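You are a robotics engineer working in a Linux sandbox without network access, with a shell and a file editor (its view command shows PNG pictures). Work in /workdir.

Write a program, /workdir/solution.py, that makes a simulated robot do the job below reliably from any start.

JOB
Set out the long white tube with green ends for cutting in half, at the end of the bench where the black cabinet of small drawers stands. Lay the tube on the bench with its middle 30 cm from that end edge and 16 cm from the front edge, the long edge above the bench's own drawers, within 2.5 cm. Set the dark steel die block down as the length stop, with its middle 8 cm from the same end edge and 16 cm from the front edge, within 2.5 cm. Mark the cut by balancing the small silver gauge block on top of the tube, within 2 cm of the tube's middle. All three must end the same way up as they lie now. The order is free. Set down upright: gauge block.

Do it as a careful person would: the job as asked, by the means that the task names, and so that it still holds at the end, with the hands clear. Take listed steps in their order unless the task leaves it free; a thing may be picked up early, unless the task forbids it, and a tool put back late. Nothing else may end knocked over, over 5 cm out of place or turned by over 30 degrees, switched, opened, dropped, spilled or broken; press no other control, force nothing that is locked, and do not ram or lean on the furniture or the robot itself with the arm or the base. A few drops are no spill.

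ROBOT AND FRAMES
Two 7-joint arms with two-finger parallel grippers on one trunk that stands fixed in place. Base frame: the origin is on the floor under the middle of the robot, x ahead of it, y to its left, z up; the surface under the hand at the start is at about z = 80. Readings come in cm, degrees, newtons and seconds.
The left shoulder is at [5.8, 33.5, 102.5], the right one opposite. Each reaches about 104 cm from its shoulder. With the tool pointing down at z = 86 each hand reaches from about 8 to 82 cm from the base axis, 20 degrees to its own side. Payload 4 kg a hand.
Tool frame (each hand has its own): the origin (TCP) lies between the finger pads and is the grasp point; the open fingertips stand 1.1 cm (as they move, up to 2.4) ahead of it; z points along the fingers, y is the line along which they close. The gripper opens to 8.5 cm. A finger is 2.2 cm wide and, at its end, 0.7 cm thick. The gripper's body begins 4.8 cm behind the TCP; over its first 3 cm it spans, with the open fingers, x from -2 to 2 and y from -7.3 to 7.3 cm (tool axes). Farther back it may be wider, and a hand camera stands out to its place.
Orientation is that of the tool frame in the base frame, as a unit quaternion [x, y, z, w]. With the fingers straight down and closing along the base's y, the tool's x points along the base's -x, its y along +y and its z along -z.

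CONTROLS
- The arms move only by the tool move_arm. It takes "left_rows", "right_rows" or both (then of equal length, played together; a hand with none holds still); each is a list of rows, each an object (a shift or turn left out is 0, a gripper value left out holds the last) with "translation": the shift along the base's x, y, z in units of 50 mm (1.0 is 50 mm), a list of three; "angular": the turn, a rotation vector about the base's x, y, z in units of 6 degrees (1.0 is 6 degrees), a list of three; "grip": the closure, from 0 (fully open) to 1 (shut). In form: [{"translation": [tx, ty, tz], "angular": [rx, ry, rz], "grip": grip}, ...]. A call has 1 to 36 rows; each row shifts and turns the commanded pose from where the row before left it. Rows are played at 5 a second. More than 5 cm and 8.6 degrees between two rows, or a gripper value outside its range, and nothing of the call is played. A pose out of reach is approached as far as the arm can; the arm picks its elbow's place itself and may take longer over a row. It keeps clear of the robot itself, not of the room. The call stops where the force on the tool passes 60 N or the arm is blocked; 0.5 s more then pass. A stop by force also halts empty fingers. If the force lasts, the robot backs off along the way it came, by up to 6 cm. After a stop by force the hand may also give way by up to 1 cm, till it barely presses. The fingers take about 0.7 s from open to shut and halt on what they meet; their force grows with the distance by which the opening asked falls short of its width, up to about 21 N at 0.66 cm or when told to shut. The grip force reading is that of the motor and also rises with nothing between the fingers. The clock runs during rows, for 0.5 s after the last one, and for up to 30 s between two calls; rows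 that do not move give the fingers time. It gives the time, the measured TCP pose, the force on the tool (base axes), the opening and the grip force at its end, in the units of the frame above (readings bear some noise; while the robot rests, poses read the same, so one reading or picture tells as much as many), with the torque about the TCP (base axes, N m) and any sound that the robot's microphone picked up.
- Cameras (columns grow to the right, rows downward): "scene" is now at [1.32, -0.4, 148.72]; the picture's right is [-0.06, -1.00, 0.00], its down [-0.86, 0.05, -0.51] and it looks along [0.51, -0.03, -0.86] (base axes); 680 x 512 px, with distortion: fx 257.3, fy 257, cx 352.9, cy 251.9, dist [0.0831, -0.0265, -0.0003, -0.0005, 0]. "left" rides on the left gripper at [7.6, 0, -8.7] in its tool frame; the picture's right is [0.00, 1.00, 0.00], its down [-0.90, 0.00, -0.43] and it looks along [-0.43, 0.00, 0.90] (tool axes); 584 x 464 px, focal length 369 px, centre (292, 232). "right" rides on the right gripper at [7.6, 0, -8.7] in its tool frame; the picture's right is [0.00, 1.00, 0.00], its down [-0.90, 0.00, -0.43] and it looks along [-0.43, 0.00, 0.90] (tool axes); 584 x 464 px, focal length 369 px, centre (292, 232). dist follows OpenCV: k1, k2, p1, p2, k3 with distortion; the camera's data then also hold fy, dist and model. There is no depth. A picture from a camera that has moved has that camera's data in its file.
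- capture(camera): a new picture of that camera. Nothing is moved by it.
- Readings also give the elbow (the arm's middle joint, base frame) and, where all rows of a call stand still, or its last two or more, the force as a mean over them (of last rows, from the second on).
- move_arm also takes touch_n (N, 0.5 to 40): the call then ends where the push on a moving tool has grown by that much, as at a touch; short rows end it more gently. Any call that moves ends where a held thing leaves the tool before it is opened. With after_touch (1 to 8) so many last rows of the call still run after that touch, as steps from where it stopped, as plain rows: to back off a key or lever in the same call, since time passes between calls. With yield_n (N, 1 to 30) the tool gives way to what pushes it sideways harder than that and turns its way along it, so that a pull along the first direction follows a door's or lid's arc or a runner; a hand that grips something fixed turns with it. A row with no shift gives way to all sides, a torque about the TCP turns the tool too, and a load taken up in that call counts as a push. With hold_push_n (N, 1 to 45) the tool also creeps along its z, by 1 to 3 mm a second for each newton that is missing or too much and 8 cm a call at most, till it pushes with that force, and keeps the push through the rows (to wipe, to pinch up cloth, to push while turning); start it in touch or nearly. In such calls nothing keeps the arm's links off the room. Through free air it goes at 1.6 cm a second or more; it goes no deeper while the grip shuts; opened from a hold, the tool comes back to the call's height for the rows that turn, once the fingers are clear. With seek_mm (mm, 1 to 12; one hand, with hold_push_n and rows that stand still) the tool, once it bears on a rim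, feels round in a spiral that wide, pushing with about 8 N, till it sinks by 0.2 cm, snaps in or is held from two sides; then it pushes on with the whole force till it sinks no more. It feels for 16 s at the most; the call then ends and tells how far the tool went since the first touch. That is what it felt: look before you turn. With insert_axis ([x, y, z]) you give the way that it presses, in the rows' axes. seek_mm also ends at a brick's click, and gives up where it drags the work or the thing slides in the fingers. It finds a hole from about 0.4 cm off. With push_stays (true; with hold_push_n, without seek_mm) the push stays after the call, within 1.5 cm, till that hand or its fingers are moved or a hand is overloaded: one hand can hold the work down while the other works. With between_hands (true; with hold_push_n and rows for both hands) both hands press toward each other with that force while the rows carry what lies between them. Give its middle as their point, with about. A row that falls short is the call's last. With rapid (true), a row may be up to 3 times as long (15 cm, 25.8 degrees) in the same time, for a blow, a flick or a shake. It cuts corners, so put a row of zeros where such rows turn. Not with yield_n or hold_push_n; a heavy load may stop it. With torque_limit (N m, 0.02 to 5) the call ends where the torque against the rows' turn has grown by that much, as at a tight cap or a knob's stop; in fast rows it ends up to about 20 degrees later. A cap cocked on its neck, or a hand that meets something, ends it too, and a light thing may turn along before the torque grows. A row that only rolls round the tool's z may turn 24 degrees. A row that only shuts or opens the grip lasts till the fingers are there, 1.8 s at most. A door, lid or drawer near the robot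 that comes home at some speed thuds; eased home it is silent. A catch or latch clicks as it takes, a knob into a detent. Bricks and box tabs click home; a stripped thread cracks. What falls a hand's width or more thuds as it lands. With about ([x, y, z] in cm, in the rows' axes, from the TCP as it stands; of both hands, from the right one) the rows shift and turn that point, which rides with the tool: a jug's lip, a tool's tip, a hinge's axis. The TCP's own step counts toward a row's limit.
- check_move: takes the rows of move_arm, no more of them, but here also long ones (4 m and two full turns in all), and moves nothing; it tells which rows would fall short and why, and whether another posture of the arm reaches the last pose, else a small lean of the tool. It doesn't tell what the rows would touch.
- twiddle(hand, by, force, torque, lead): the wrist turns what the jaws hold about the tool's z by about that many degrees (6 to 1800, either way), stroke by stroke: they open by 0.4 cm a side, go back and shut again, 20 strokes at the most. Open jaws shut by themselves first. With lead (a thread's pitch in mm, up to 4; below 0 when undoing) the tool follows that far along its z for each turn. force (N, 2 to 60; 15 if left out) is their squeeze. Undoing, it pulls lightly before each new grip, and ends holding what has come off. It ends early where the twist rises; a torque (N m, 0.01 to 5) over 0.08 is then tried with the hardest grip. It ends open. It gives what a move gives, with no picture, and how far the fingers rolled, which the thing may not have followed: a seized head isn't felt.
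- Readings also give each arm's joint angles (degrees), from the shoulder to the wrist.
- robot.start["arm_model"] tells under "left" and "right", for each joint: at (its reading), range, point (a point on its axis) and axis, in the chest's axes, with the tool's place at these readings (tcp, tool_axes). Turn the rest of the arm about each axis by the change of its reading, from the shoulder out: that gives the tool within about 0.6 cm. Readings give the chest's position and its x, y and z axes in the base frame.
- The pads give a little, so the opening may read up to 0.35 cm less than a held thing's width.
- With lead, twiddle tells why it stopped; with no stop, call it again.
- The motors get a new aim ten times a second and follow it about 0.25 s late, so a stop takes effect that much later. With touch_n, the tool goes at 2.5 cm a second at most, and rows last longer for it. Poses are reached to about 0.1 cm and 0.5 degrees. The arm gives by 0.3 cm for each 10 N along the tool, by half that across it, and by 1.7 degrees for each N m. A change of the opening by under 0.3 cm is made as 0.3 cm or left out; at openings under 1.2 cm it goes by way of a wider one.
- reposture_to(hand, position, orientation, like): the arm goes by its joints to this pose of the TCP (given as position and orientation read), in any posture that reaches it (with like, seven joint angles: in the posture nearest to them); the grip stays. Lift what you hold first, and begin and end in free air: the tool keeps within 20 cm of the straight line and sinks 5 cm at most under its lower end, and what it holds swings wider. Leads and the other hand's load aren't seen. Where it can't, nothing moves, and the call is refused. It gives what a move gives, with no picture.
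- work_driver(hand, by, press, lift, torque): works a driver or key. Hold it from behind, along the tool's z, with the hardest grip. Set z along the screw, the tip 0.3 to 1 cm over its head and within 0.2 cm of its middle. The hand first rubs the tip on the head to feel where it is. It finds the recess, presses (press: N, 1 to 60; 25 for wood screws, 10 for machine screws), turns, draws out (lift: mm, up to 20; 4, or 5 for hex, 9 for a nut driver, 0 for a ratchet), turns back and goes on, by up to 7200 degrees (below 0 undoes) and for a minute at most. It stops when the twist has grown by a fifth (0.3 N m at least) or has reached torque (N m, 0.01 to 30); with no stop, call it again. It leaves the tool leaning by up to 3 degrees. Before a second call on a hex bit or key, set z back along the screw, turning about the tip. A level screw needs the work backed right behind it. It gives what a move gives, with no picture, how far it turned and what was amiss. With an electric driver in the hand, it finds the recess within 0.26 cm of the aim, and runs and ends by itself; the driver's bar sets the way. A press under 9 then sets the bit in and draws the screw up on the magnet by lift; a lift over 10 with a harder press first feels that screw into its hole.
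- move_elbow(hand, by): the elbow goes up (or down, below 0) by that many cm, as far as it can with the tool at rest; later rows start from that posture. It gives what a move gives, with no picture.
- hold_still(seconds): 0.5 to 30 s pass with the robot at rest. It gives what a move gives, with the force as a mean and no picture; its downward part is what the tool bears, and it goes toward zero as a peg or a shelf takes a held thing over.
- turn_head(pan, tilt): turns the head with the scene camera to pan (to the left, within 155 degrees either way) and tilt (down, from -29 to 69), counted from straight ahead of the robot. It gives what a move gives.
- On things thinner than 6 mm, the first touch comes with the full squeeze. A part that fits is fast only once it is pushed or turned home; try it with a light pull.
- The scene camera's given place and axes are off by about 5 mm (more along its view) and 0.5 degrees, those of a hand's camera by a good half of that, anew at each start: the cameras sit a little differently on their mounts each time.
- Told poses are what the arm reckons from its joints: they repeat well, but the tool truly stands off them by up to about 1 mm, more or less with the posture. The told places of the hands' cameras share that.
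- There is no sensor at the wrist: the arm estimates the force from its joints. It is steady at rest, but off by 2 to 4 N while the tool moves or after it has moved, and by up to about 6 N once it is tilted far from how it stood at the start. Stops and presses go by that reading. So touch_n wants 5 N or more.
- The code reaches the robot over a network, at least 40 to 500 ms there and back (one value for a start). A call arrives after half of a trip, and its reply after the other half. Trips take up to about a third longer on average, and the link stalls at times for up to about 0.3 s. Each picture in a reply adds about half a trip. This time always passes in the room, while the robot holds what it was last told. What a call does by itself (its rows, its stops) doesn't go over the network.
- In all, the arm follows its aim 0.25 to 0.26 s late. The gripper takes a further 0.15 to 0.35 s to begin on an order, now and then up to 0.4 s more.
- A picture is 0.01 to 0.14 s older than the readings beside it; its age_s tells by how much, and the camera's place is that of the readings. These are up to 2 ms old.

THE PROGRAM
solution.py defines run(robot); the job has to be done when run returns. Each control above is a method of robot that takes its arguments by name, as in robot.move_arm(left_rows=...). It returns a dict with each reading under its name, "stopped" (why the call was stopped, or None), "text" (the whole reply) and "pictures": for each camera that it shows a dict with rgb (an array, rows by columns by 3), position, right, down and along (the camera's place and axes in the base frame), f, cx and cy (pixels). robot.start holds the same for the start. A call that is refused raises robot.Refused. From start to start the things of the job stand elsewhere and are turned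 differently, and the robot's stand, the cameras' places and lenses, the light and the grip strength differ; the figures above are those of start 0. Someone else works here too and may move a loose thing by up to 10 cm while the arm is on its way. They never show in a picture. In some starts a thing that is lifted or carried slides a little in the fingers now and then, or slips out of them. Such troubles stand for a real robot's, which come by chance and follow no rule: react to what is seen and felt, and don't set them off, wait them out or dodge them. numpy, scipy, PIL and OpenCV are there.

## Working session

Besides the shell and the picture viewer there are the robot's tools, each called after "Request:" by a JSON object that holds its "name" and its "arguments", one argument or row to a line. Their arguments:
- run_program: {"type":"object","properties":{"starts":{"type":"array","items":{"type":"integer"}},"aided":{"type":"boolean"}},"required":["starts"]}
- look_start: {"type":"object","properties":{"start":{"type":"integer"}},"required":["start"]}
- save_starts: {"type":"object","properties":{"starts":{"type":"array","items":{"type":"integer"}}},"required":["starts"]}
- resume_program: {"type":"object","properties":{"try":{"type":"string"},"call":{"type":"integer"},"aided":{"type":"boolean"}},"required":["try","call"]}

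Start 0 reads:
time: 0.0
left_position: [48.28, 24.97, 107.17]
left_orientation: [0.0, 1.0, 0.0, 0.0]
left_ft_force: [0.0, 0.0, 0.0]
left_wrist_torque: [0.0, 0.0, 0.0]
left_width: 8.53
left_grip_force: 0.1
left_joint angles: [-20.9, 22.7, -47.5, 81.0, 16.7, 83.5, 153.8]
left_elbow: [20.5, 39.29, 141.5]
right_position: [50.27, -20.58, 101.95]
right_orientation: [0.0, 1.0, 0.0, 0.0]
right_ft_force: [0.0, 0.0, 0.0]
right_wrist_torque: [0.0, 0.0, 0.0]
right_width: 8.53
right_grip_force: 0.0
right_joint angles: [-13.5, 28.9, -46.7, 82.8, 21.2, 77.4, 145.8]
right_elbow: [25.18, -38.41, 139.51]
chest position: [-0.02, 0.01, 102.47]
chest axes: [[1.0, 0.0004, 0.0], [-0.0004, 1.0, 0.0], [0.0, 0.0, 1.0]]
head pan, tilt: [-3.3, 59.2]
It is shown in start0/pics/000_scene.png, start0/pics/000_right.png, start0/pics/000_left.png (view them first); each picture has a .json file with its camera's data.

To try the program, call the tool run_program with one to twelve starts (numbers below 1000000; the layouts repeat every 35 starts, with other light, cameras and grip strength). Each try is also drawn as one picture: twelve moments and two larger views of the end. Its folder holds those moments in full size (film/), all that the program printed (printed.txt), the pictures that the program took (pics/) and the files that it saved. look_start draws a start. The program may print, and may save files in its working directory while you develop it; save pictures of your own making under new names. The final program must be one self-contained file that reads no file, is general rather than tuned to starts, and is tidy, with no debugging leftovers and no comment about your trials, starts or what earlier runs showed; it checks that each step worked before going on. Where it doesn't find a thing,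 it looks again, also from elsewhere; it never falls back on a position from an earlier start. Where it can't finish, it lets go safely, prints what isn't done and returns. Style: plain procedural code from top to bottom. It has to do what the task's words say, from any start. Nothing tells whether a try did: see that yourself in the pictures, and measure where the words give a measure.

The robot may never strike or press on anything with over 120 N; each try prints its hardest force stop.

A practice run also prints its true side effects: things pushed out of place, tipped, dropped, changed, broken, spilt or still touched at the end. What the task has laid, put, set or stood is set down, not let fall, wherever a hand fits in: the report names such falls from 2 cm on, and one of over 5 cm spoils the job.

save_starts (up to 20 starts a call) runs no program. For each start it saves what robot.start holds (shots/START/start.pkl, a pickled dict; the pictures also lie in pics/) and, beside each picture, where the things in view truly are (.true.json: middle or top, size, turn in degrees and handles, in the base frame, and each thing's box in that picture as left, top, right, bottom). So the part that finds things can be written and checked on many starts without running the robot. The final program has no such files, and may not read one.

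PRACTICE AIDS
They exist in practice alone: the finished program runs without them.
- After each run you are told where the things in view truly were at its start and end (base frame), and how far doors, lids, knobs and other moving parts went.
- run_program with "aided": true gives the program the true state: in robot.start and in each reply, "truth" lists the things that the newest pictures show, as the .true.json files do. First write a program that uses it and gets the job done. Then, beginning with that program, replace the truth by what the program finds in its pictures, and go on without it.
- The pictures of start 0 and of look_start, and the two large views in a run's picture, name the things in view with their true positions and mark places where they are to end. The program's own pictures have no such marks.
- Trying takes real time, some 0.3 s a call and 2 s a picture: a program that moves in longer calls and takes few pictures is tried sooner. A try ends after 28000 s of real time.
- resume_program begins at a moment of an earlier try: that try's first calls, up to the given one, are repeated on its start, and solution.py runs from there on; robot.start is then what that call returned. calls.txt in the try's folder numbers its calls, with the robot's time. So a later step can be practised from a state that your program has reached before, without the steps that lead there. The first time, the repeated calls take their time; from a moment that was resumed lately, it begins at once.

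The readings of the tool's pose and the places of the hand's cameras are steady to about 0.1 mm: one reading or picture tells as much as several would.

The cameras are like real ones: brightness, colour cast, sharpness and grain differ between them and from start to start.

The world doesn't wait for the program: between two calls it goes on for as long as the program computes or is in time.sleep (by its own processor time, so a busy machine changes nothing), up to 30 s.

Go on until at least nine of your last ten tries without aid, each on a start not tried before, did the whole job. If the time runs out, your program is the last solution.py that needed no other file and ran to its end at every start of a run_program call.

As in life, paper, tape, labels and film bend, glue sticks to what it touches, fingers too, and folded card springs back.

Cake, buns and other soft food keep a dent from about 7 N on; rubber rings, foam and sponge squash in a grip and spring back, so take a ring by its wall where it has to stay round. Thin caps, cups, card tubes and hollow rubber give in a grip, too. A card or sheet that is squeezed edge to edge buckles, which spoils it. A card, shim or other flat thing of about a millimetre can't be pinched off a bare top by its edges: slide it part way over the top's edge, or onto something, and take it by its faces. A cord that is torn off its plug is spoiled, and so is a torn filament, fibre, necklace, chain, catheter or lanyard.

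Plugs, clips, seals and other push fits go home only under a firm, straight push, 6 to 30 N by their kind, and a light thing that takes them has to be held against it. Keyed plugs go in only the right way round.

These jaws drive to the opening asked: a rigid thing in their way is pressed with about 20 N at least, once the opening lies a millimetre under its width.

```bash
cd /workdir; ls -laR . | head -50; cat start0/pics/*.json; nproc; free -g; python3 -c "import cv2, scipy, numpy; print(cv2.__version__, scipy.__version__, numpy.__version__)"
```

```text
.:
total 16
drwxr-xr-x  4 agent agent 4096 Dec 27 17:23 .
drwxr-xr-x 22 root  root  4096 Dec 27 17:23 ..
drwxr-xr-x  2 agent agent 4096 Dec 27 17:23 pics
drwxr-xr-x  3 agent agent 4096 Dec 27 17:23 start0

./pics:
total 8
drwxr-xr-x 2 agent agent 4096 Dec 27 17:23 .
drwxr-xr-x 4 agent agent 4096 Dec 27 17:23 ..

./start0:
total 12
drwxr-xr-x 3 agent agent 4096 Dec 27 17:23 .
drwxr-xr-x 4 agent agent 4096 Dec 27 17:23 ..
drwxr-xr-x 2 agent agent 4096 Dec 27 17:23 pics

./start0/pics:
total 1120
drwxr-xr-x 2 agent agent   4096 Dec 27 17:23 .
drwxr-xr-x 3 agent agent   4096 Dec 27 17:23 ..
-rw-r--r-- 1 agent agent    190 Jan  1  1970 000_left.json
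-rw-r--r-- 1 agent agent 326571 Jan  1  1970 000_left.png
-rw-r--r-- 1 agent agent    194 Jan  1  1970 000_right.json
-rw-r--r-- 1 agent agent 355919 Jan  1  1970 000_right.png
-rw-r--r-- 1 agent agent    275 Jan  1  1970 000_scene.json
-rw-r--r-- 1 agent agent 441524 Jan  1  1970 000_scene.png
{"position": [40.6, 25.06, 115.88], "right": [-0.0019, 1.0, 0.0014], "down": [0.902, 0.0011, 0.4317], "along": [0.4317, 0.0021, -0.902], "f": 368.8, "cx": 292.0, "cy": 232.0, "age_s": 0.038}{"position": [42.72, -20.55, 110.64], "right": [-0.0015, 1.0, 0.0011], "down": [0.9022, 0.0009, 0.4314], "along": [0.4314, 0.0016, -0.9022], "f": 368.8, "cx": 292.0, "cy": 232.0, "age_s": 0.034}{"position": [1.32, -0.4, 148.72], "right": [-0.0578, -0.9983, 0.0], "down": [-0.8578, 0.0497, -0.5116], "along": [0.5107, -0.0296, -0.8592], "f": 257.3, "cx": 352.9, "cy": 251.9, "fy": 257.0, "dist": [0.0831, -0.0265, -0.0003, -0.0005, 0], "model": "radial", "age_s": 0.025}2
               total        used        free      shared  buff/cache   available
Mem:               3           0           3           0           0           3
Swap:              0           0           0
4.12.0 1.16.1 2.3.5
```

View /workdir/start0/pics/000_scene.png

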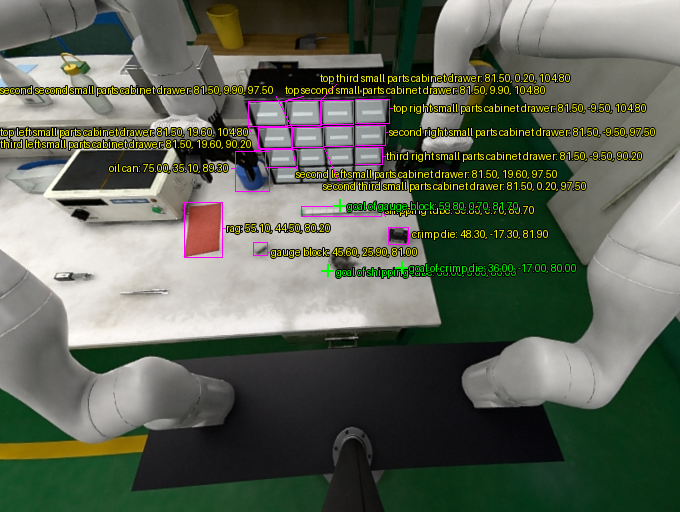

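View /workdir/start0/pics/000_right.png

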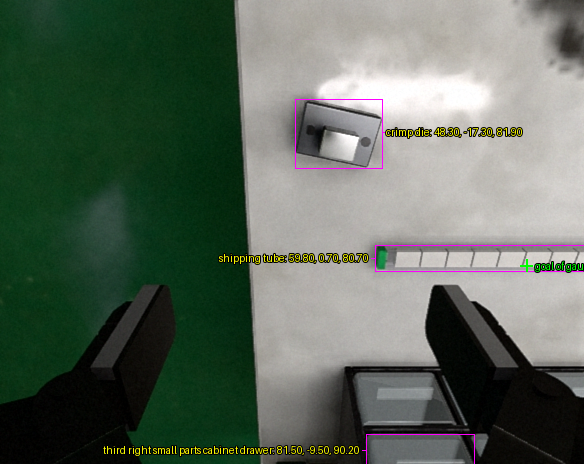

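View /workdir/start0/pics/000_left.png

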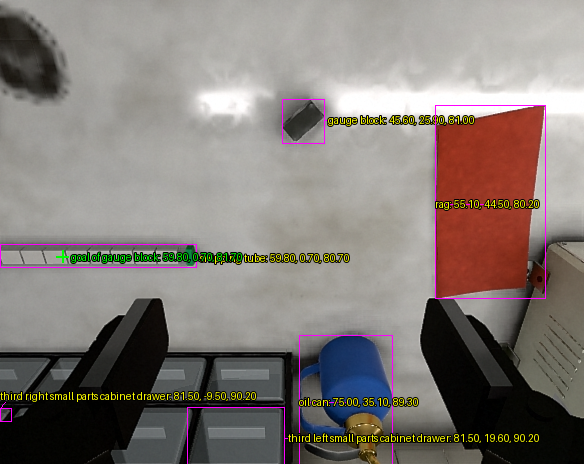

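Request:
{"name": "save_starts", "arguments": {
  "starts": [0,1,2,3,4,5,6,7,8,9,10,11,12,13,14,15,16,17,18,19]
}}

```text
shots/0: start.pkl, pics/000_scene.true.json, pics/000_right.true.json, pics/000_left.true.json
shots/1: start.pkl, pics/000_scene.true.json, pics/000_right.true.json, pics/000_left.true.json
shots/2: start.pkl, pics/000_scene.true.json, pics/000_right.true.json, pics/000_left.true.json
shots/3: start.pkl, pics/000_scene.true.json, pics/000_right.true.json, pics/000_left.true.json
shots/4: start.pkl, pics/000_scene.true.json, pics/000_right.true.json, pics/000_left.true.json
shots/5: start.pkl, pics/000_scene.true.json, pics/000_right.true.json, pics/000_left.true.json
shots/6: start.pkl, pics/000_scene.true.json, pics/000_right.true.json, pics/000_left.true.json
shots/7: start.pkl, pics/000_scene.true.json, pics/000_right.true.json, pics/000_left.true.json
shots/8: start.pkl, pics/000_scene.true.json, pics/000_right.true.json, pics/000_left.true.json
shots/9: start.pkl, pics/000_scene.true.json, pics/000_right.true.json, pics/000_left.true.json
shots/10: start.pkl, pics/000_scene.true.json, pics/000_right.true.json, pics/000_left.true.json
shots/11: start.pkl, pics/000_scene.true.json, pics/000_right.true.json, pics/000_left.true.json
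shots/12: start.pkl, pics/000_scene.true.json, pics/000_right.true.json, pics/000_left.true.json
shots/13: start.pkl, pics/000_scene.true.json, pics/000_right.true.json, pics/000_left.true.json
shots/14: start.pkl, pics/000_scene.true.json, pics/000_right.true.json, pics/000_left.true.json
shots/15: start.pkl, pics/000_scene.true.json, pics/000_right.true.json, pics/000_left.true.json
shots/16: start.pkl, pics/000_scene.true.json, pics/000_right.true.json, pics/000_left.true.json
shots/17: start.pkl, pics/000_scene.true.json, pics/000_right.true.json, pics/000_left.true.json
shots/18: start.pkl, pics/000_scene.true.json, pics/000_right.true.json, pics/000_left.true.json
shots/19: start.pkl, pics/000_scene.true.json, pics/000_right.true.json, pics/000_left.true.json
```

Request:
{"name": "look_start", "arguments": {
  "start": 1
}}

```text
time: 0.0
left_position: [51.18, 18.12, 103.58]
left_orientation: [0.001, 1.0, 0.0, 0.001]
left_ft_force: [0.0, 0.0, 0.0]
left_wrist_torque: [0.0, 0.0, 0.0]
left_width: 8.52
left_grip_force: 0.1
left_joint angles: [-4.9, 28.2, -38.0, 77.4, 17.2, 80.0, 147.4]
left_elbow: [25.39, 35.39, 139.67]
right_position: [47.16, -27.09, 106.54]
right_orientation: [-0.001, 1.0, 0.0, 0.001]
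right_ft_force: [0.0, 0.0, 0.0]
right_wrist_torque: [0.0, 0.0, 0.0]
right_width: 8.52
right_grip_force: 0.1
right_joint angles: [-37.7, 33.8, -79.3, 84.3, 33.2, 88.8, 139.8]
right_elbow: [23.48, -47.82, 137.8]
chest position: [0.0, 0.02, 102.47]
chest axes: [[1.0, 0.0004, 0.0], [-0.0004, 1.0, 0.0], [0.0, 0.0, 1.0]]
head pan, tilt: [-19.6, 55.3]
pictures: runs/002_start1/pics/000_scene.png, runs/002_start1/pics/000_right.png, runs/002_start1/pics/000_left.png
```

```bash
cd /workdir; ls . shots shots/0 shots/0/pics runs/*; cat shots/0/pics/000_scene.true.json; echo; python3 -c "
import pickle
d=pickle.load(open('shots/0/start.pkl','rb'))
for k,v in d.items():
    if k=='pictures':
        for c,p in v.items(): print(c,{a:(b if a!='rgb' else b.shape) for a,b in p.items()})
    else: print(repr(k),v)
"
```

```text
.:
pics
runs
shots
start0

runs/002_start1:
pics

shots:
0
1
10
11
12
13
14
15
16
17
18
19
2
3
4
5
6
7
8
9

shots/0:
pics
start.pkl

shots/0/pics:
000_left.json
000_left.png
000_left.true.json
000_right.json
000_right.png
000_right.true.json
000_scene.json
000_scene.png
000_scene.true.json
{"time_s": 0.0, "things": [{"name": "shipping tube", "centre": [59.8, 0.7, 80.7], "size": [27.2, 2.2, 1.4], "yaw": 90.0, "tilt": 0, "foot_top_z": [80.0, 81.4], "box": [301, 206, 381, 216]}, {"name": "tool bench", "top": [55.5, 85.0, 80.0], "size": [216.0, 69.0], "yaw": 90.0}, {"name": "crimp die", "centre": [48.3, -17.3, 81.9], "size": [6.0, 4.0, 3.8], "yaw": -102.0, "tilt": 0, "foot_top_z": [80.0, 83.8], "box": [388, 227, 408, 244]}, {"name": "gauge block", "centre": [45.6, 25.9, 81.0], "size": [3.5, 1.8, 2.0], "yaw": -49.0, "tilt": 0, "foot_top_z": [80.0, 82.0], "box": [253, 242, 267, 255]}, {"name": "top right small parts cabinet drawer", "centre": [81.5, -9.5, 104.8], "handles":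 [[73.2, -9.5, 106.4]], "moves": "slides", "axis": [-1.0, 0.0, 0.0], "now": 0.0, "shut_open": [0.0, 12.5], "box": [355, 99, 389, 123]}, {"name": "second right small parts cabinet drawer", "centre": [81.5, -9.5, 97.5], "handles": [[73.2, -9.5, 99.0]], "moves": "slides", "axis": [-1.0, 0.0, 0.0], "now": 0.0, "shut_open": [0.0, 12.5], "box": [355, 125, 385, 145]}, {"name": "top left small parts cabinet drawer", "centre": [81.5, 19.6, 104.8], "handles": [[73.2, 19.6, 106.4]], "moves": "slides", "axis": [-1.0, 0.0, 0.0], "now": 0.0, "shut_open": [0.0, 12.5], "box": [248, 101, 287, 126]}, {"name": "rag", "centre": [55.1, 44.5, 80.2], "corners": [[44.2, 48.3, 80.1], [46.1, 38.5, 80.1], [65.8, 41.8, 80.1], [64.0, 51.5, 80.6]], "top_z": 80.6, "own_corners": [[65.8, 41.8, 80.1], [65.7, 41.9, 80.3], [46.2, 38.7, 80.3], [46.1, 38.5, 80.1]], "lies_open": 0.59, "box": [184, 202, 222, 257]}, {"name": "second left small parts cabinet drawer", "centre": [81.5, 19.6, 97.5], "handles": [[73.2, 19.6, 99.0]], "moves": "slides", "axis": [-1.0, 0.0, 0.0], "now": 0.0, "shut_open": [0.0, 12.5], "box": [258, 127, 292, 148]}, {"name": "third right small parts cabinet drawer", "centre": [81.5, -9.5, 90.2], "handles": [[73.2, -9.5, 91.8]], "moves": "slides", "axis": [-1.0, 0.0, 0.0], "now": 0.0, "shut_open": [0.0, 12.5], "box": [355, 147, 382, 164]}, {"name": "oil can", "centre": [75.0, 35.1, 89.3], "size": [18.6, 7.8, 18.6], "yaw": -90.0, "tilt": 0, "foot_top_z": [80.0, 98.6], "handles": [[75.0, 25.9, 86.0]], "box": [235, 151, 269, 191]}, {"name": "top second small parts cabinet drawer", "centre": [81.5, 9.9, 104.8], "handles": [[73.2, 9.9, 106.4]], "moves": "slides", "axis": [-1.0, 0.0, 0.0], "now": 0.0, "shut_open": [0.0, 12.5], "box": [285, 100, 321, 125]}, {"name": "top third small parts cabinet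 drawer", "centre": [81.5, 0.2, 104.8], "handles": [[73.2, 0.2, 106.4]], "moves": "slides", "axis": [-1.0, 0.0, 0.0], "now": 0.0, "shut_open": [0.0, 12.5], "box": [320, 100, 353, 124]}, {"name": "third left small parts cabinet drawer", "centre": [81.5, 19.6, 90.2], "handles": [[73.2, 19.6, 91.8]], "moves": "slides", "axis": [-1.0, 0.0, 0.0], "now": 0.0, "shut_open": [0.0, 12.5], "box": [265, 149, 297, 167]}, {"name": "second third small parts cabinet drawer", "centre": [81.5, 0.2, 97.5], "handles": [[73.2, 0.2, 99.0]], "moves": "slides", "axis": [-1.0, 0.0, 0.0], "now": 0.0, "shut_open": [0.0, 12.5], "box": [323, 126, 353, 146]}, {"name": "second second small parts cabinet drawer", "centre": [81.5, 9.9, 97.5], "handles": [[73.2, 9.9, 99.0]], "moves": "slides", "axis": [-1.0, 0.0, 0.0], "now": 0.0, "shut_open": [0.0, 12.5], "box": [291, 127, 323, 147]}]}
'stopped' None
'text' time: 0.0
left_position: [48.28, 24.97, 107.17]
left_orientation: [0.0, 1.0, 0.0, 0.0]
left_ft_force: [0.0, 0.0, 0.0]
left_wrist_torque: [0.0, 0.0, 0.0]
left_width: 8.53
left_grip_force: 0.1
left_joint angles: [-20.9, 22.7, -47.5, 81.0, 16.7, 83.5, 153.8]
left_elbow: [20.5, 39.29, 141.5]
right_position: [50.27, -20.58, 101.95]
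right_orientation: [0.0, 1.0, 0.0, 0.0]
right_ft_force: [0.0, 0.0, 0.0]
right_wrist_torque: [0.0, 0.0, 0.0]
right_width: 8.53
right_grip_force: 0.0
right_joint angles: [-13.5, 28.9, -46.7, 82.8, 21.2, 77.4, 145.8]
right_elbow: [25.18, -38.41, 139.51]
chest position: [-0.02, 0.01, 102.47]
chest axes: [[1.0, 0.0004, 0.0], [-0.0004, 1.0, 0.0], [0.0, 0.0, 1.0]]
head pan, tilt: [-3.3, 59.2]
'time' 0.0
'left_position' [48.28, 24.97, 107.17]
'left_orientation' [0.0, 1.0, 0.0, 0.0]
'left_ft_force' [0.0, 0.0, 0.0]
'left_wrist_torque' [0.0, 0.0, 0.0]
'left_width' 8.53
'left_grip_force' 0.1
'left_joint angles' [-20.9, 22.7, -47.5, 81.0, 16.7, 83.5, 153.8]
'left_elbow' [20.5, 39.29, 141.5]
'right_position' [50.27, -20.58, 101.95]
'right_orientation' [0.0, 1.0, 0.0, 0.0]
'right_ft_force' [0.0, 0.0, 0.0]
'right_wrist_torque' [0.0, 0.0, 0.0]
'right_width' 8.53
'right_grip_force' 0.0
'right_joint angles' [-13.5, 28.9, -46.7, 82.8, 21.2, 77.4, 145.8]
'right_elbow' [25.18, -38.41, 139.51]
'chest position' [-0.02, 0.01, 102.47]
'chest axes' [[1.0, 0.0004, 0.0], [-0.0004, 1.0, 0.0], [0.0, 0.0, 1.0]]
'head pan, tilt' [-3.3, 59.2]
scene {'position': array([  1.32,  -0.4 , 148.72]), 'right': array([-0.0578, -0.9983,  0.    ]), 'down': array([-0.8578,  0.0497, -0.5116]), 'along': array([ 0.5107, -0.0296, -0.8592]), 'f': 257.3, 'cx': 352.9, 'cy': 251.9, 'fy': 257.0, 'dist': array([ 0.0831, -0.0265, -0.0003, -0.0005,  0.    ]), 'model': 'radial', 'age_s': 0.025, 'rgb': (512, 680, 3)}
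right {'position': array([ 42.72, -20.55, 110.64]), 'right': array([-0.0015,  1.    ,  0.0011]), 'down': array([9.022e-01, 9.000e-04, 4.314e-01]), 'along': array([ 0.4314,  0.0016, -0.9022]), 'f': 368.8, 'cx': 292.0, 'cy': 232.0, 'age_s': 0.034, 'rgb': (464, 584, 3)}
left {'position': array([ 40.6 ,  25.06, 115.88]), 'right': array([-0.0019,  1.    ,  0.0014]), 'down': array([0.902 , 0.0011, 0.4317]), 'along': array([ 0.4317,  0.0021, -0.902 ]), 'f': 368.8, 'cx': 292.0, 'cy': 232.0, 'age_s': 0.038, 'rgb': (464, 584, 3)}
'arm_model' {'left': {'at': [-20.9, 22.71, -47.5, 80.96, 16.67, 83.5, 153.76], 'range': [[-175.0, 175.0], [-126.0, 126.0], [-175.0, 175.0], [2.0, 145.0], [-175.0, 175.0], [-117.0, 117.0], [-175.0, 175.0]], 'point': [[6.0, 33.0, -12.84], [5.81, 33.5, 0.0], [13.17, 36.99, 19.41], [20.5, 39.33, 39.0], [38.83, 29.62, 36.83], [48.26, 24.96, 35.64], [48.27, 24.94, 18.89]], 'axis': [[0.0, 0.0, -1.0], [-0.3567, 0.9342, 0.0], [0.3606, 0.1377, 0.9225], [0.3945, 0.8737, -0.2846], [0.8913, -0.4391, -0.1126], [0.442, 0.897, 0.0004], [0.0006, 0.0001, -1.0]], 'slides': [False, False, False, False, False, False, False], 'tcp': [48.28, 24.94, 4.69], 'tool_axes': [[-1.0, -0.0001, -0.0006], [-0.0001, 1.0, 0.0001], [0.0006, 0.0001, -1.0]]}, 'right': {'at': [-13.55, 28.89, -46.73, 82.77, 21.17, 77.38, 145.77], 'range': [[-175.0, 175.0], [-126.0, 126.0], [-175.0, 175.0], [2.0, 145.0], [-175.0, 175.0], [-117.0, 117.0], [-175.0, 175.0]], 'point': [[6.0, -33.0, -12.84], [5.87, -33.52, 0.0], [15.61, -36.52, 18.42], [25.2, -38.38, 37.06], [41.73, -26.43, 32.74], [50.26, -20.6, 30.42], [50.26, -20.6, 13.68]], 'axis': [[0.0, 0.0, 1.0], [0.2342, 0.9722, 0.0], [-0.4697, 0.1132, -0.8755], [-0.4593, 0.8156, 0.3518], [-0.8071, -0.5486, 0.2184], [-0.5623, 0.8269, -0.0007], [-0.0005, 0.0005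, 1.0]], 'slides': [False, False, False, False, False, False, False], 'tcp': [50.27, -20.6, -0.53], 'tool_axes': [[-1.0, 0.0002, -0.0005], [0.0002, 1.0, -0.0005], [0.0005, -0.0005, -1.0]]}}
```

View /workdir/runs/002_start1/pics/000_scene.png

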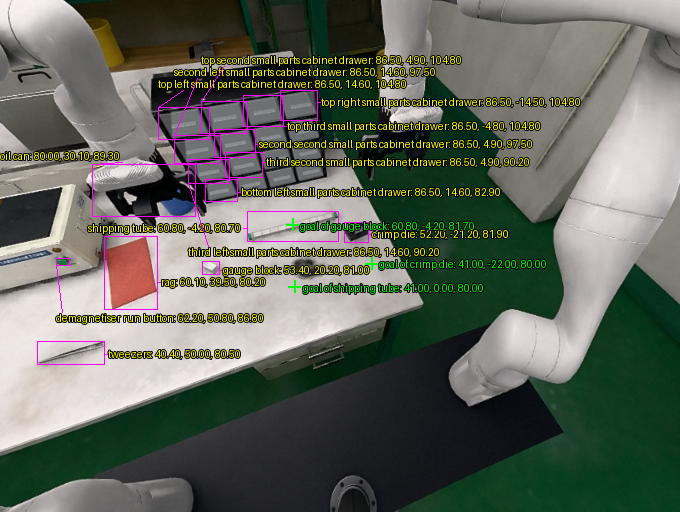

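Request:
{"name": "save_starts", "arguments": {
  "starts": [20,21,22,23,24,25,26,27,28,29,30,31,32,33,34]
}}

```text
shots/20: start.pkl, pics/000_scene.true.json, pics/000_right.true.json, pics/000_left.true.json
shots/21: start.pkl, pics/000_scene.true.json, pics/000_right.true.json, pics/000_left.true.json
shots/22: start.pkl, pics/000_scene.true.json, pics/000_right.true.json, pics/000_left.true.json
shots/23: start.pkl, pics/000_scene.true.json, pics/000_right.true.json, pics/000_left.true.json
shots/24: start.pkl, pics/000_scene.true.json, pics/000_right.true.json, pics/000_left.true.json
shots/25: start.pkl, pics/000_scene.true.json, pics/000_right.true.json, pics/000_left.true.json
shots/26: start.pkl, pics/000_scene.true.json, pics/000_right.true.json, pics/000_left.true.json
shots/27: start.pkl, pics/000_scene.true.json, pics/000_right.true.json, pics/000_left.true.json
shots/28: start.pkl, pics/000_scene.true.json, pics/000_right.true.json, pics/000_left.true.json
shots/29: start.pkl, pics/000_scene.true.json, pics/000_right.true.json, pics/000_left.true.json
shots/30: start.pkl, pics/000_scene.true.json, pics/000_right.true.json, pics/000_left.true.json
shots/31: start.pkl, pics/000_scene.true.json, pics/000_right.true.json, pics/000_left.true.json
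shots/32: start.pkl, pics/000_scene.true.json, pics/000_right.true.json, pics/000_left.true.json
shots/33: start.pkl, pics/000_scene.true.json, pics/000_right.true.json, pics/000_left.true.json
shots/34: start.pkl, pics/000_scene.true.json, pics/000_right.true.json, pics/000_left.true.json
```

```bash
cd /workdir; cat > tab.py <<'E'
import json,pickle,glob,os,sys
for s in sorted(int(x) for x in os.listdir('shots')):
    T={}
    for c in ['scene','left','right']:
        for t in json.load(open(f'shots/{s}/pics/000_{c}.true.json'))['things']:
            T.setdefault(t['name'],t)
    d=pickle.load(open(f'shots/{s}/start.pkl','rb'))
    o=f'{s:3d} '
    for n in ['tool bench','shipping tube','crimp die','gauge block']:
        t=T.get(n)
        o+= f"| {t.get('centre',t.get('top'))} {t['size']} {t['yaw']:.0f} " if t else '| none '
    print(o)
    print('      ',d['left_position'],d['right_position'],d['head pan, tilt'],[(n,t.get('centre')) for n,t in T.items() if 'drawer' not in n and n not in ['tool bench','shipping tube','crimp die','gauge block']])
E
python3 tab.py
```

```text
  0 | [55.5, 85.0, 80.0] [216.0, 69.0] 90 | [59.8, 0.7, 80.7] [27.2, 2.2, 1.4] 90 | [48.3, -17.3, 81.9] [6.0, 4.0, 3.8] -102 | [45.6, 25.9, 81.0] [3.5, 1.8, 2.0] -49 
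       [48.28, 24.97, 107.17] [50.27, -20.58, 101.95] [-3.3, 59.2] [('rag', [55.1, 44.5, 80.2]), ('oil can', [75.0, 35.1, 89.3])]
  1 | none | [60.8, -4.2, 80.7] [27.2, 2.2, 1.4] 90 | [52.2, -21.2, 81.9] [6.0, 4.0, 3.8] 99 | [53.4, 20.2, 81.0] [3.5, 1.8, 2.0] -136 
       [51.18, 18.12, 103.58] [47.16, -27.09, 106.54] [-19.6, 55.3] [('rag', [60.1, 39.5, 80.2]), ('oil can', [80.0, 30.1, 89.3]), ('demagnetiser run button', [62.2, 50.8, 86.8]), ('tweezers', [40.4, 50.0, 80.5])]
  2 | [60.5, 80.0, 80.0] [216.0, 69.0] 90 | [70.1, -4.5, 80.7] [27.2, 2.2, 1.4] 90 | [51.2, -23.4, 81.9] [6.0, 4.0, 3.8] 1 | [51.6, 24.0, 81.0] [3.5, 1.8, 2.0] 111 
       [44.03, 13.17, 111.66] [44.84, -30.72, 105.77] [-5.2, 56.2] [('rag', [60.1, 39.5, 80.2])]
  3 | [60.5, 85.0, 80.0] [216.0, 69.0] 90 | [72.2, -1.7, 80.7] [27.2, 2.2, 1.4] 90 | [51.5, -22.0, 81.9] [6.0, 4.0, 3.8] -147 | [50.2, 28.0, 81.0] [3.5, 1.8, 2.0] 135 
       [50.9, 19.05, 103.77] [48.13, -25.2, 105.0] [16.9, 57.0] [('rag', [60.1, 44.5, 80.2]), ('oil can', [80.0, 35.1, 89.3])]
  4 | [65.5, 85.0, 80.0] [216.0, 69.0] 90 | [71.0, 1.4, 80.7] [27.2, 2.2, 1.4] 90 | [59.6, -20.9, 81.9] [6.0, 4.0, 3.8] 141 | [59.3, 25.0, 81.0] [3.5, 1.8, 2.0] -152 
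       [51.55, 17.24, 102.63] [48.16, -25.24, 102.3] [-6.7, 46.9] [('rag', [65.1, 44.6, 80.2]), ('oil can', [85.0, 35.1, 89.3]), ('demagnetiser run button', [67.2, 55.8, 86.8])]
  5 | [60.5, 75.0, 80.0] [216.0, 69.0] 90 | [59.4, -8.0, 80.7] [27.2, 2.2, 1.4] 90 | [54.0, -27.0, 81.9] [6.0, 4.0, 3.8] 90 | [55.7, 20.8, 81.0] [3.5, 1.8, 2.0] 27 
       [45.36, 7.58, 107.19] [47.05, -27.16, 101.52] [4.4, 52.4] [('rag', [60.1, 34.5, 80.2]), ('oil can', [80.0, 25.1, 89.3])]
  6 | [60.5, 85.0, 80.0] [216.0, 69.0] 90 | [59.2, -1.2, 80.7] [27.2, 2.2, 1.4] 90 | [51.2, -17.6, 81.9] [6.0, 4.0, 3.8] -62 | [52.3, 33.4, 81.0] [3.5, 1.8, 2.0] 15 
       [42.43, 17.71, 107.07] [42.59, -17.35, 108.14] [-8.6, 65.0] [('rag', [60.1, 44.5, 80.2])]
  7 | [55.5, 80.0, 80.0] [216.0, 69.0] 90 | [57.8, -3.9, 80.7] [27.2, 2.2, 1.4] 90 | [47.0, -23.8, 81.9] [6.0, 4.0, 3.8] 100 | [50.6, 16.7, 81.0] [3.5, 1.8, 2.0] 139 
       [44.24, 12.58, 111.34] [48.32, -24.95, 105.75] [3.8, 65.8] [('rag', [55.1, 39.5, 80.2])]
  8 | [65.5, 80.0, 80.0] [216.0, 69.0] 90 | [75.2, -3.3, 80.7] [27.2, 2.2, 1.4] 90 | [55.3, -18.0, 81.9] [6.0, 4.0, 3.8] 151 | [57.6, 27.8, 81.0] [3.5, 1.8, 2.0] 155 
       [41.91, 19.03, 106.77] [48.41, -24.8, 107.35] [-7.7, 59.8] [('rag', [65.1, 39.6, 80.2]), ('tweezers', [43.7, 50.0, 80.5])]
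  9 | none | [61.7, -10.4, 80.7] [27.2, 2.2, 1.4] 90 | [54.0, -28.0, 81.9] [6.0, 4.0, 3.8] -12 | [55.2, 21.1, 81.0] [3.5, 1.8, 2.0] -12 
       [44.39, 12.13, 111.92] [45.83, -29.25, 107.71] [-11.3, 47.3] [('rag', [60.1, 34.5, 80.2])]
 10 | [55.5, 80.0, 80.0] [216.0, 69.0] 90 | [66.8, -3.5, 80.7] [27.2, 2.2, 1.4] 90 | [50.5, -24.2, 81.9] [6.0, 4.0, 3.8] 65 | [48.5, 23.7, 81.0] [3.5, 1.8, 2.0] -51 
       [52.46, 14.1, 101.87] [44.79, -30.76, 109.25] [-0.9, 52.7] [('oil can', [75.0, 30.1, 89.3]), ('rag', [55.1, 39.5, 80.2])]
 11 | none | [57.0, -8.3, 80.7] [27.2, 2.2, 1.4] 90 | [49.6, -25.1, 81.9] [6.0, 4.0, 3.8] 106 | [48.2, 23.5, 81.0] [3.5, 1.8, 2.0] 125 
       [53.79, 7.5, 106.86] [49.6, -38.32, 103.16] [4.4, 59.5] [('oil can', [75.0, 25.0, 89.3])]
 12 | [55.5, 85.0, 80.0] [216.0, 69.0] 90 | [55.3, 1.0, 80.7] [27.2, 2.2, 1.4] 90 | [45.2, -15.6, 81.9] [6.0, 4.0, 3.8] 11 | [46.6, 34.0, 81.0] [3.5, 1.8, 2.0] 172 
       [42.32, 17.91, 112.23] [42.14, -18.54, 110.56] [20.5, 56.6] [('rag', [55.1, 44.5, 80.2]), ('oil can', [75.0, 35.0, 89.3])]
 13 | none | [61.2, -3.5, 80.7] [27.2, 2.2, 1.4] 90 | [45.8, -21.3, 81.9] [6.0, 4.0, 3.8] 146 | [48.9, 17.8, 81.0] [3.5, 1.8, 2.0] -143 
       [51.73, 16.65, 101.58] [41.84, -19.04, 107.79] [-14.6, 61.9] [('oil can', [75.0, 30.1, 89.3]), ('rag', [55.1, 39.5, 80.2]), ('demagnetiser run button', [57.2, 50.8, 86.8])]
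 14 | [60.5, 80.0, 80.0] [216.0, 69.0] 90 | [59.8, -6.3, 80.7] [27.2, 2.2, 1.4] 90 | [51.3, -24.6, 81.9] [6.0, 4.0, 3.8] 89 | [55.0, 20.6, 81.0] [3.5, 1.8, 2.0] 23 
       [51.89, 16.36, 103.37] [44.92, -30.58, 110.26] [-13.1, 62.9] [('rag', [60.1, 39.5, 80.2]), ('oil can', [80.0, 30.1, 89.3]), ('demagnetiser run button', [62.2, 50.8, 86.8])]
 15 | [55.5, 75.0, 80.0] [216.0, 69.0] 90 | [54.7, -8.8, 80.7] [27.2, 2.2, 1.4] 90 | [46.5, -29.3, 81.9] [6.0, 4.0, 3.8] -129 | [48.8, 17.6, 81.0] [3.5, 1.8, 2.0] -158 
       [45.26, 8.12, 112.02] [49.32, -35.14, 104.57] [4.8, 63.9] [('rag', [55.1, 34.5, 80.2])]
 16 | [60.5, 85.0, 80.0] [216.0, 69.0] 90 | [59.1, -1.2, 80.7] [27.2, 2.2, 1.4] 90 | [51.9, -14.5, 81.9] [6.0, 4.0, 3.8] -75 | [51.6, 25.6, 81.0] [3.5, 1.8, 2.0] 161 
       [41.53, 19.62, 112.15] [50.86, -19.13, 102.04] [-2.5, 54.1] [('rag', [60.1, 44.5, 80.2])]
 17 | [65.5, 80.0, 80.0] [216.0, 69.0] 90 | [65.7, -7.0, 80.7] [27.2, 2.2, 1.4] 90 | [55.8, -22.3, 81.9] [6.0, 4.0, 3.8] 89 | [57.6, 22.7, 81.0] [3.5, 1.8, 2.0] -130 
       [43.71, 14.22, 109.01] [47.67, -26.1, 102.83] [-7.6, 45.8] [('rag', [65.1, 39.6, 80.2])]
 18 | [60.5, 75.0, 80.0] [216.0, 69.0] 90 | [59.5, -9.5, 80.7] [27.2, 2.2, 1.4] 90 | [53.3, -32.5, 81.9] [6.0, 4.0, 3.8] 159 | [53.0, 17.4, 81.0] [3.5, 1.8, 2.0] 153 
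       [37.47, 3.65, 101.62] [39.34, -23.86, 111.0] [3.3, 66.3] [('rag', [60.1, 34.5, 80.2])]
 19 | none | [53.7, -9.4, 80.7] [27.2, 2.2, 1.4] 90 | [45.7, -28.2, 81.9] [6.0, 4.0, 3.8] -136 | [47.6, 12.9, 81.0] [3.5, 1.8, 2.0] 55 
       [54.22, 4.48, 106.11] [46.09, -28.87, 108.64] [-6.0, 67.7] [('oil can', [75.0, 25.1, 89.3])]
 20 | none | [65.7, -5.8, 80.7] [27.2, 2.2, 1.4] 90 | [50.4, -20.3, 81.9] [6.0, 4.0, 3.8] 13 | [51.6, 27.8, 81.0] [3.5, 1.8, 2.0] 177 
       [43.6, 14.66, 109.77] [50.26, -20.71, 102.32] [-8.7, 59.9] [('rag', [60.1, 39.5, 80.2])]
 21 | [55.5, 85.0, 80.0] [216.0, 69.0] 90 | [63.4, -1.9, 80.7] [27.2, 2.2, 1.4] 90 | [46.4, -16.5, 81.9] [6.0, 4.0, 3.8] 35 | [45.1, 22.1, 81.0] [3.5, 1.8, 2.0] 133 
       [42.73, 16.94, 110.63] [48.31, -24.95, 105.29] [15.6, 52.7] [('rag', [55.1, 44.5, 80.2])]
 22 | [60.5, 80.0, 80.0] [216.0, 69.0] 90 | [74.1, -5.5, 80.7] [27.2, 2.2, 1.4] 90 | [53.6, -25.7, 81.9] [6.0, 4.0, 3.8] -36 | [52.8, 22.5, 81.0] [3.5, 1.8, 2.0] 41 
       [51.56, 17.12, 102.21] [45.82, -29.22, 105.56] [-3.9, 54.9] [('rag', [60.1, 39.5, 80.2]), ('oil can', [80.0, 30.1, 89.3]), ('demagnetiser run button', [62.2, 50.8, 86.8]), ('tweezers', [41.0, 50.0, 80.5])]
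 23 | [65.5, 75.0, 80.0] [216.0, 69.0] 90 | [61.1, -8.3, 80.7] [27.2, 2.2, 1.4] 90 | [60.9, -30.3, 81.9] [6.0, 4.0, 3.8] 41 | [57.2, 19.9, 81.0] [3.5, 1.8, 2.0] -40 
       [45.5, 6.56, 107.55] [38.13, -25.81, 112.28] [-13.7, 42.1] [('rag', [65.1, 34.6, 80.2])]
 24 | [60.5, 80.0, 80.0] [216.0, 69.0] 90 | [56.5, -3.7, 80.7] [27.2, 2.2, 1.4] 90 | [55.0, -23.0, 81.9] [6.0, 4.0, 3.8] -161 | [53.6, 26.0, 81.0] [3.5, 1.8, 2.0] 124 
       [44.0, 13.34, 106.9] [49.72, -21.97, 104.19] [3.1, 66.3] [('rag', [60.1, 39.5, 80.2])]
 25 | none | [60.1, -5.7, 80.7] [27.2, 2.2, 1.4] 90 | [53.0, -25.3, 81.9] [6.0, 4.0, 3.8] 161 | [54.3, 26.1, 81.0] [3.5, 1.8, 2.0] -109 
       [44.69, 10.76, 111.05] [49.69, -22.01, 104.33] [-19.3, 57.8] [('rag', [60.1, 39.5, 80.2])]
 26 | none | [61.0, -4.7, 80.7] [27.2, 2.2, 1.4] 90 | [52.8, -25.6, 81.9] [6.0, 4.0, 3.8] -111 | [51.1, 20.3, 81.0] [3.5, 1.8, 2.0] -179 
       [45.27, 7.88, 105.45] [40.53, -21.72, 112.17] [-9.6, 49.1] [('rag', [60.1, 39.5, 80.2]), ('oil can', [80.0, 30.0, 89.3])]
 27 | [60.5, 85.0, 80.0] [216.0, 69.0] 90 | [59.9, -0.3, 80.7] [27.2, 2.2, 1.4] 90 | [54.7, -12.7, 81.9] [6.0, 4.0, 3.8] 92 | [55.7, 30.7, 81.0] [3.5, 1.8, 2.0] 116 
       [42.85, 16.64, 107.58] [51.36, -17.73, 103.37] [-4.4, 68.3] [('rag', [60.1, 44.5, 80.2])]
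 28 | none | [61.0, -6.2, 80.7] [27.2, 2.2, 1.4] 90 | [52.7, -18.8, 81.9] [6.0, 4.0, 3.8] 159 | [51.7, 29.0, 81.0] [3.5, 1.8, 2.0] -150 
       [43.65, 14.31, 105.06] [50.3, -20.6, 105.49] [-12.9, 54.7] [('rag', [60.1, 39.5, 80.2]), ('oil can', [80.0, 30.1, 89.3]), ('tweezers', [40.8, 50.0, 80.5])]
 29 | none | [66.8, -4.5, 80.7] [27.2, 2.2, 1.4] 90 | [54.1, -17.7, 81.9] [6.0, 4.0, 3.8] 179 | [52.1, 29.0, 81.0] [3.5, 1.8, 2.0] -52 
       [41.93, 18.97, 111.85] [47.97, -25.42, 104.57] [-14.6, 45.8] [('rag', [60.1, 39.5, 80.2])]
 30 | [60.5, 85.0, 80.0] [216.0, 69.0] 90 | [74.1, -0.2, 80.7] [27.2, 2.2, 1.4] 90 | [52.6, -17.7, 81.9] [6.0, 4.0, 3.8] -162 | [53.4, 27.1, 81.0] [3.5, 1.8, 2.0] -39 
       [43.65, 14.45, 104.91] [48.32, -24.83, 107.55] [-4.1, 59.4] [('rag', [60.1, 44.5, 80.2])]
 31 | none | [63.0, -6.2, 80.7] [27.2, 2.2, 1.4] 90 | [55.5, -19.9, 81.9] [6.0, 4.0, 3.8] 106 | [55.1, 22.4, 81.0] [3.5, 1.8, 2.0] -61 
       [44.4, 11.82, 103.69] [48.19, -25.15, 106.87] [-20.6, 56.9] [('rag', [60.1, 39.5, 80.2]), ('oil can', [80.0, 30.1, 89.3])]
 32 | [55.5, 85.0, 80.0] [216.0, 69.0] 90 | [62.8, 0.3, 80.7] [27.2, 2.2, 1.4] 90 | [46.7, -18.1, 81.9] [6.0, 4.0, 3.8] -28 | [50.5, 25.2, 81.0] [3.5, 1.8, 2.0] -115 
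       [42.16, 18.37, 111.68] [47.89, -25.57, 103.43] [9.8, 51.7] [('rag', [55.1, 44.5, 80.2])]
 33 | none | [67.9, -10.5, 80.7] [27.2, 2.2, 1.4] 90 | [48.3, -25.0, 81.9] [6.0, 4.0, 3.8] 42 | [47.5, 17.1, 81.0] [3.5, 1.8, 2.0] 163 
       [45.24, 8.2, 108.75] [43.88, -32.06, 111.85] [-17.8, 54.1] [('rag', [55.1, 34.5, 80.2]), ('oil can', [75.0, 25.1, 89.3])]
 34 | [60.5, 85.0, 80.0] [216.0, 69.0] 90 | [69.5, -1.5, 80.7] [27.2, 2.2, 1.4] 90 | [51.1, -12.5, 81.9] [6.0, 4.0, 3.8] 174 | [55.0, 26.2, 81.0] [3.5, 1.8, 2.0] 62 
       [42.25, 18.12, 106.55] [48.64, -24.21, 104.18] [4.0, 51.8] [('rag', [60.1, 44.5, 80.2]), ('tweezers', [39.6, 53.7, 80.5])]
```

```bash
cd /workdir; mkdir -p view; cat > mont.py <<'E'
import cv2,pickle,sys,numpy as np
def mont(ims,cols,scale=1):
    h,w=ims[0].shape[:2]
    rows=(len(ims)+cols-1)//cols
    M=np.zeros((rows*h,cols*w,3),np.uint8)
    for i,im in enumerate(ims): M[i//cols*h:i//cols*h+h,i%cols*w:i%cols*w+w]=im
    return cv2.resize(M,None,fx=scale,fy=scale,interpolation=cv2.INTER_AREA if scale<1 else cv2.INTER_CUBIC)
if __name__=='__main__':
    cam=sys.argv[1]; out=sys.argv[2]; cols=int(sys.argv[3]); sc=float(sys.argv[4])
    ims=[]
    for s in sys.argv[5:]:
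        im=pickle.load(open(f'shots/{s}/start.pkl','rb'))['pictures'][cam]['rgb'][:,:,::-1].copy()
        cv2.putText(im,s,(5,25),0,0.9,(0,255,255),2)
        ims.append(im)
    cv2.imwrite(out,mont(ims,cols,sc))
E
python3 mont.py scene view/a.png 3 0.9 0 2 3 4 5 8 12 18 23
python3 mont.py right view/b.png 4 0.75 0 1 2 3 4 5 6 7 8 9 10 11
python3 mont.py left view/c.png 4 0.75 0 1 2 3 4 5 6 7 8 9 10 11
```

```text
(no output)
```

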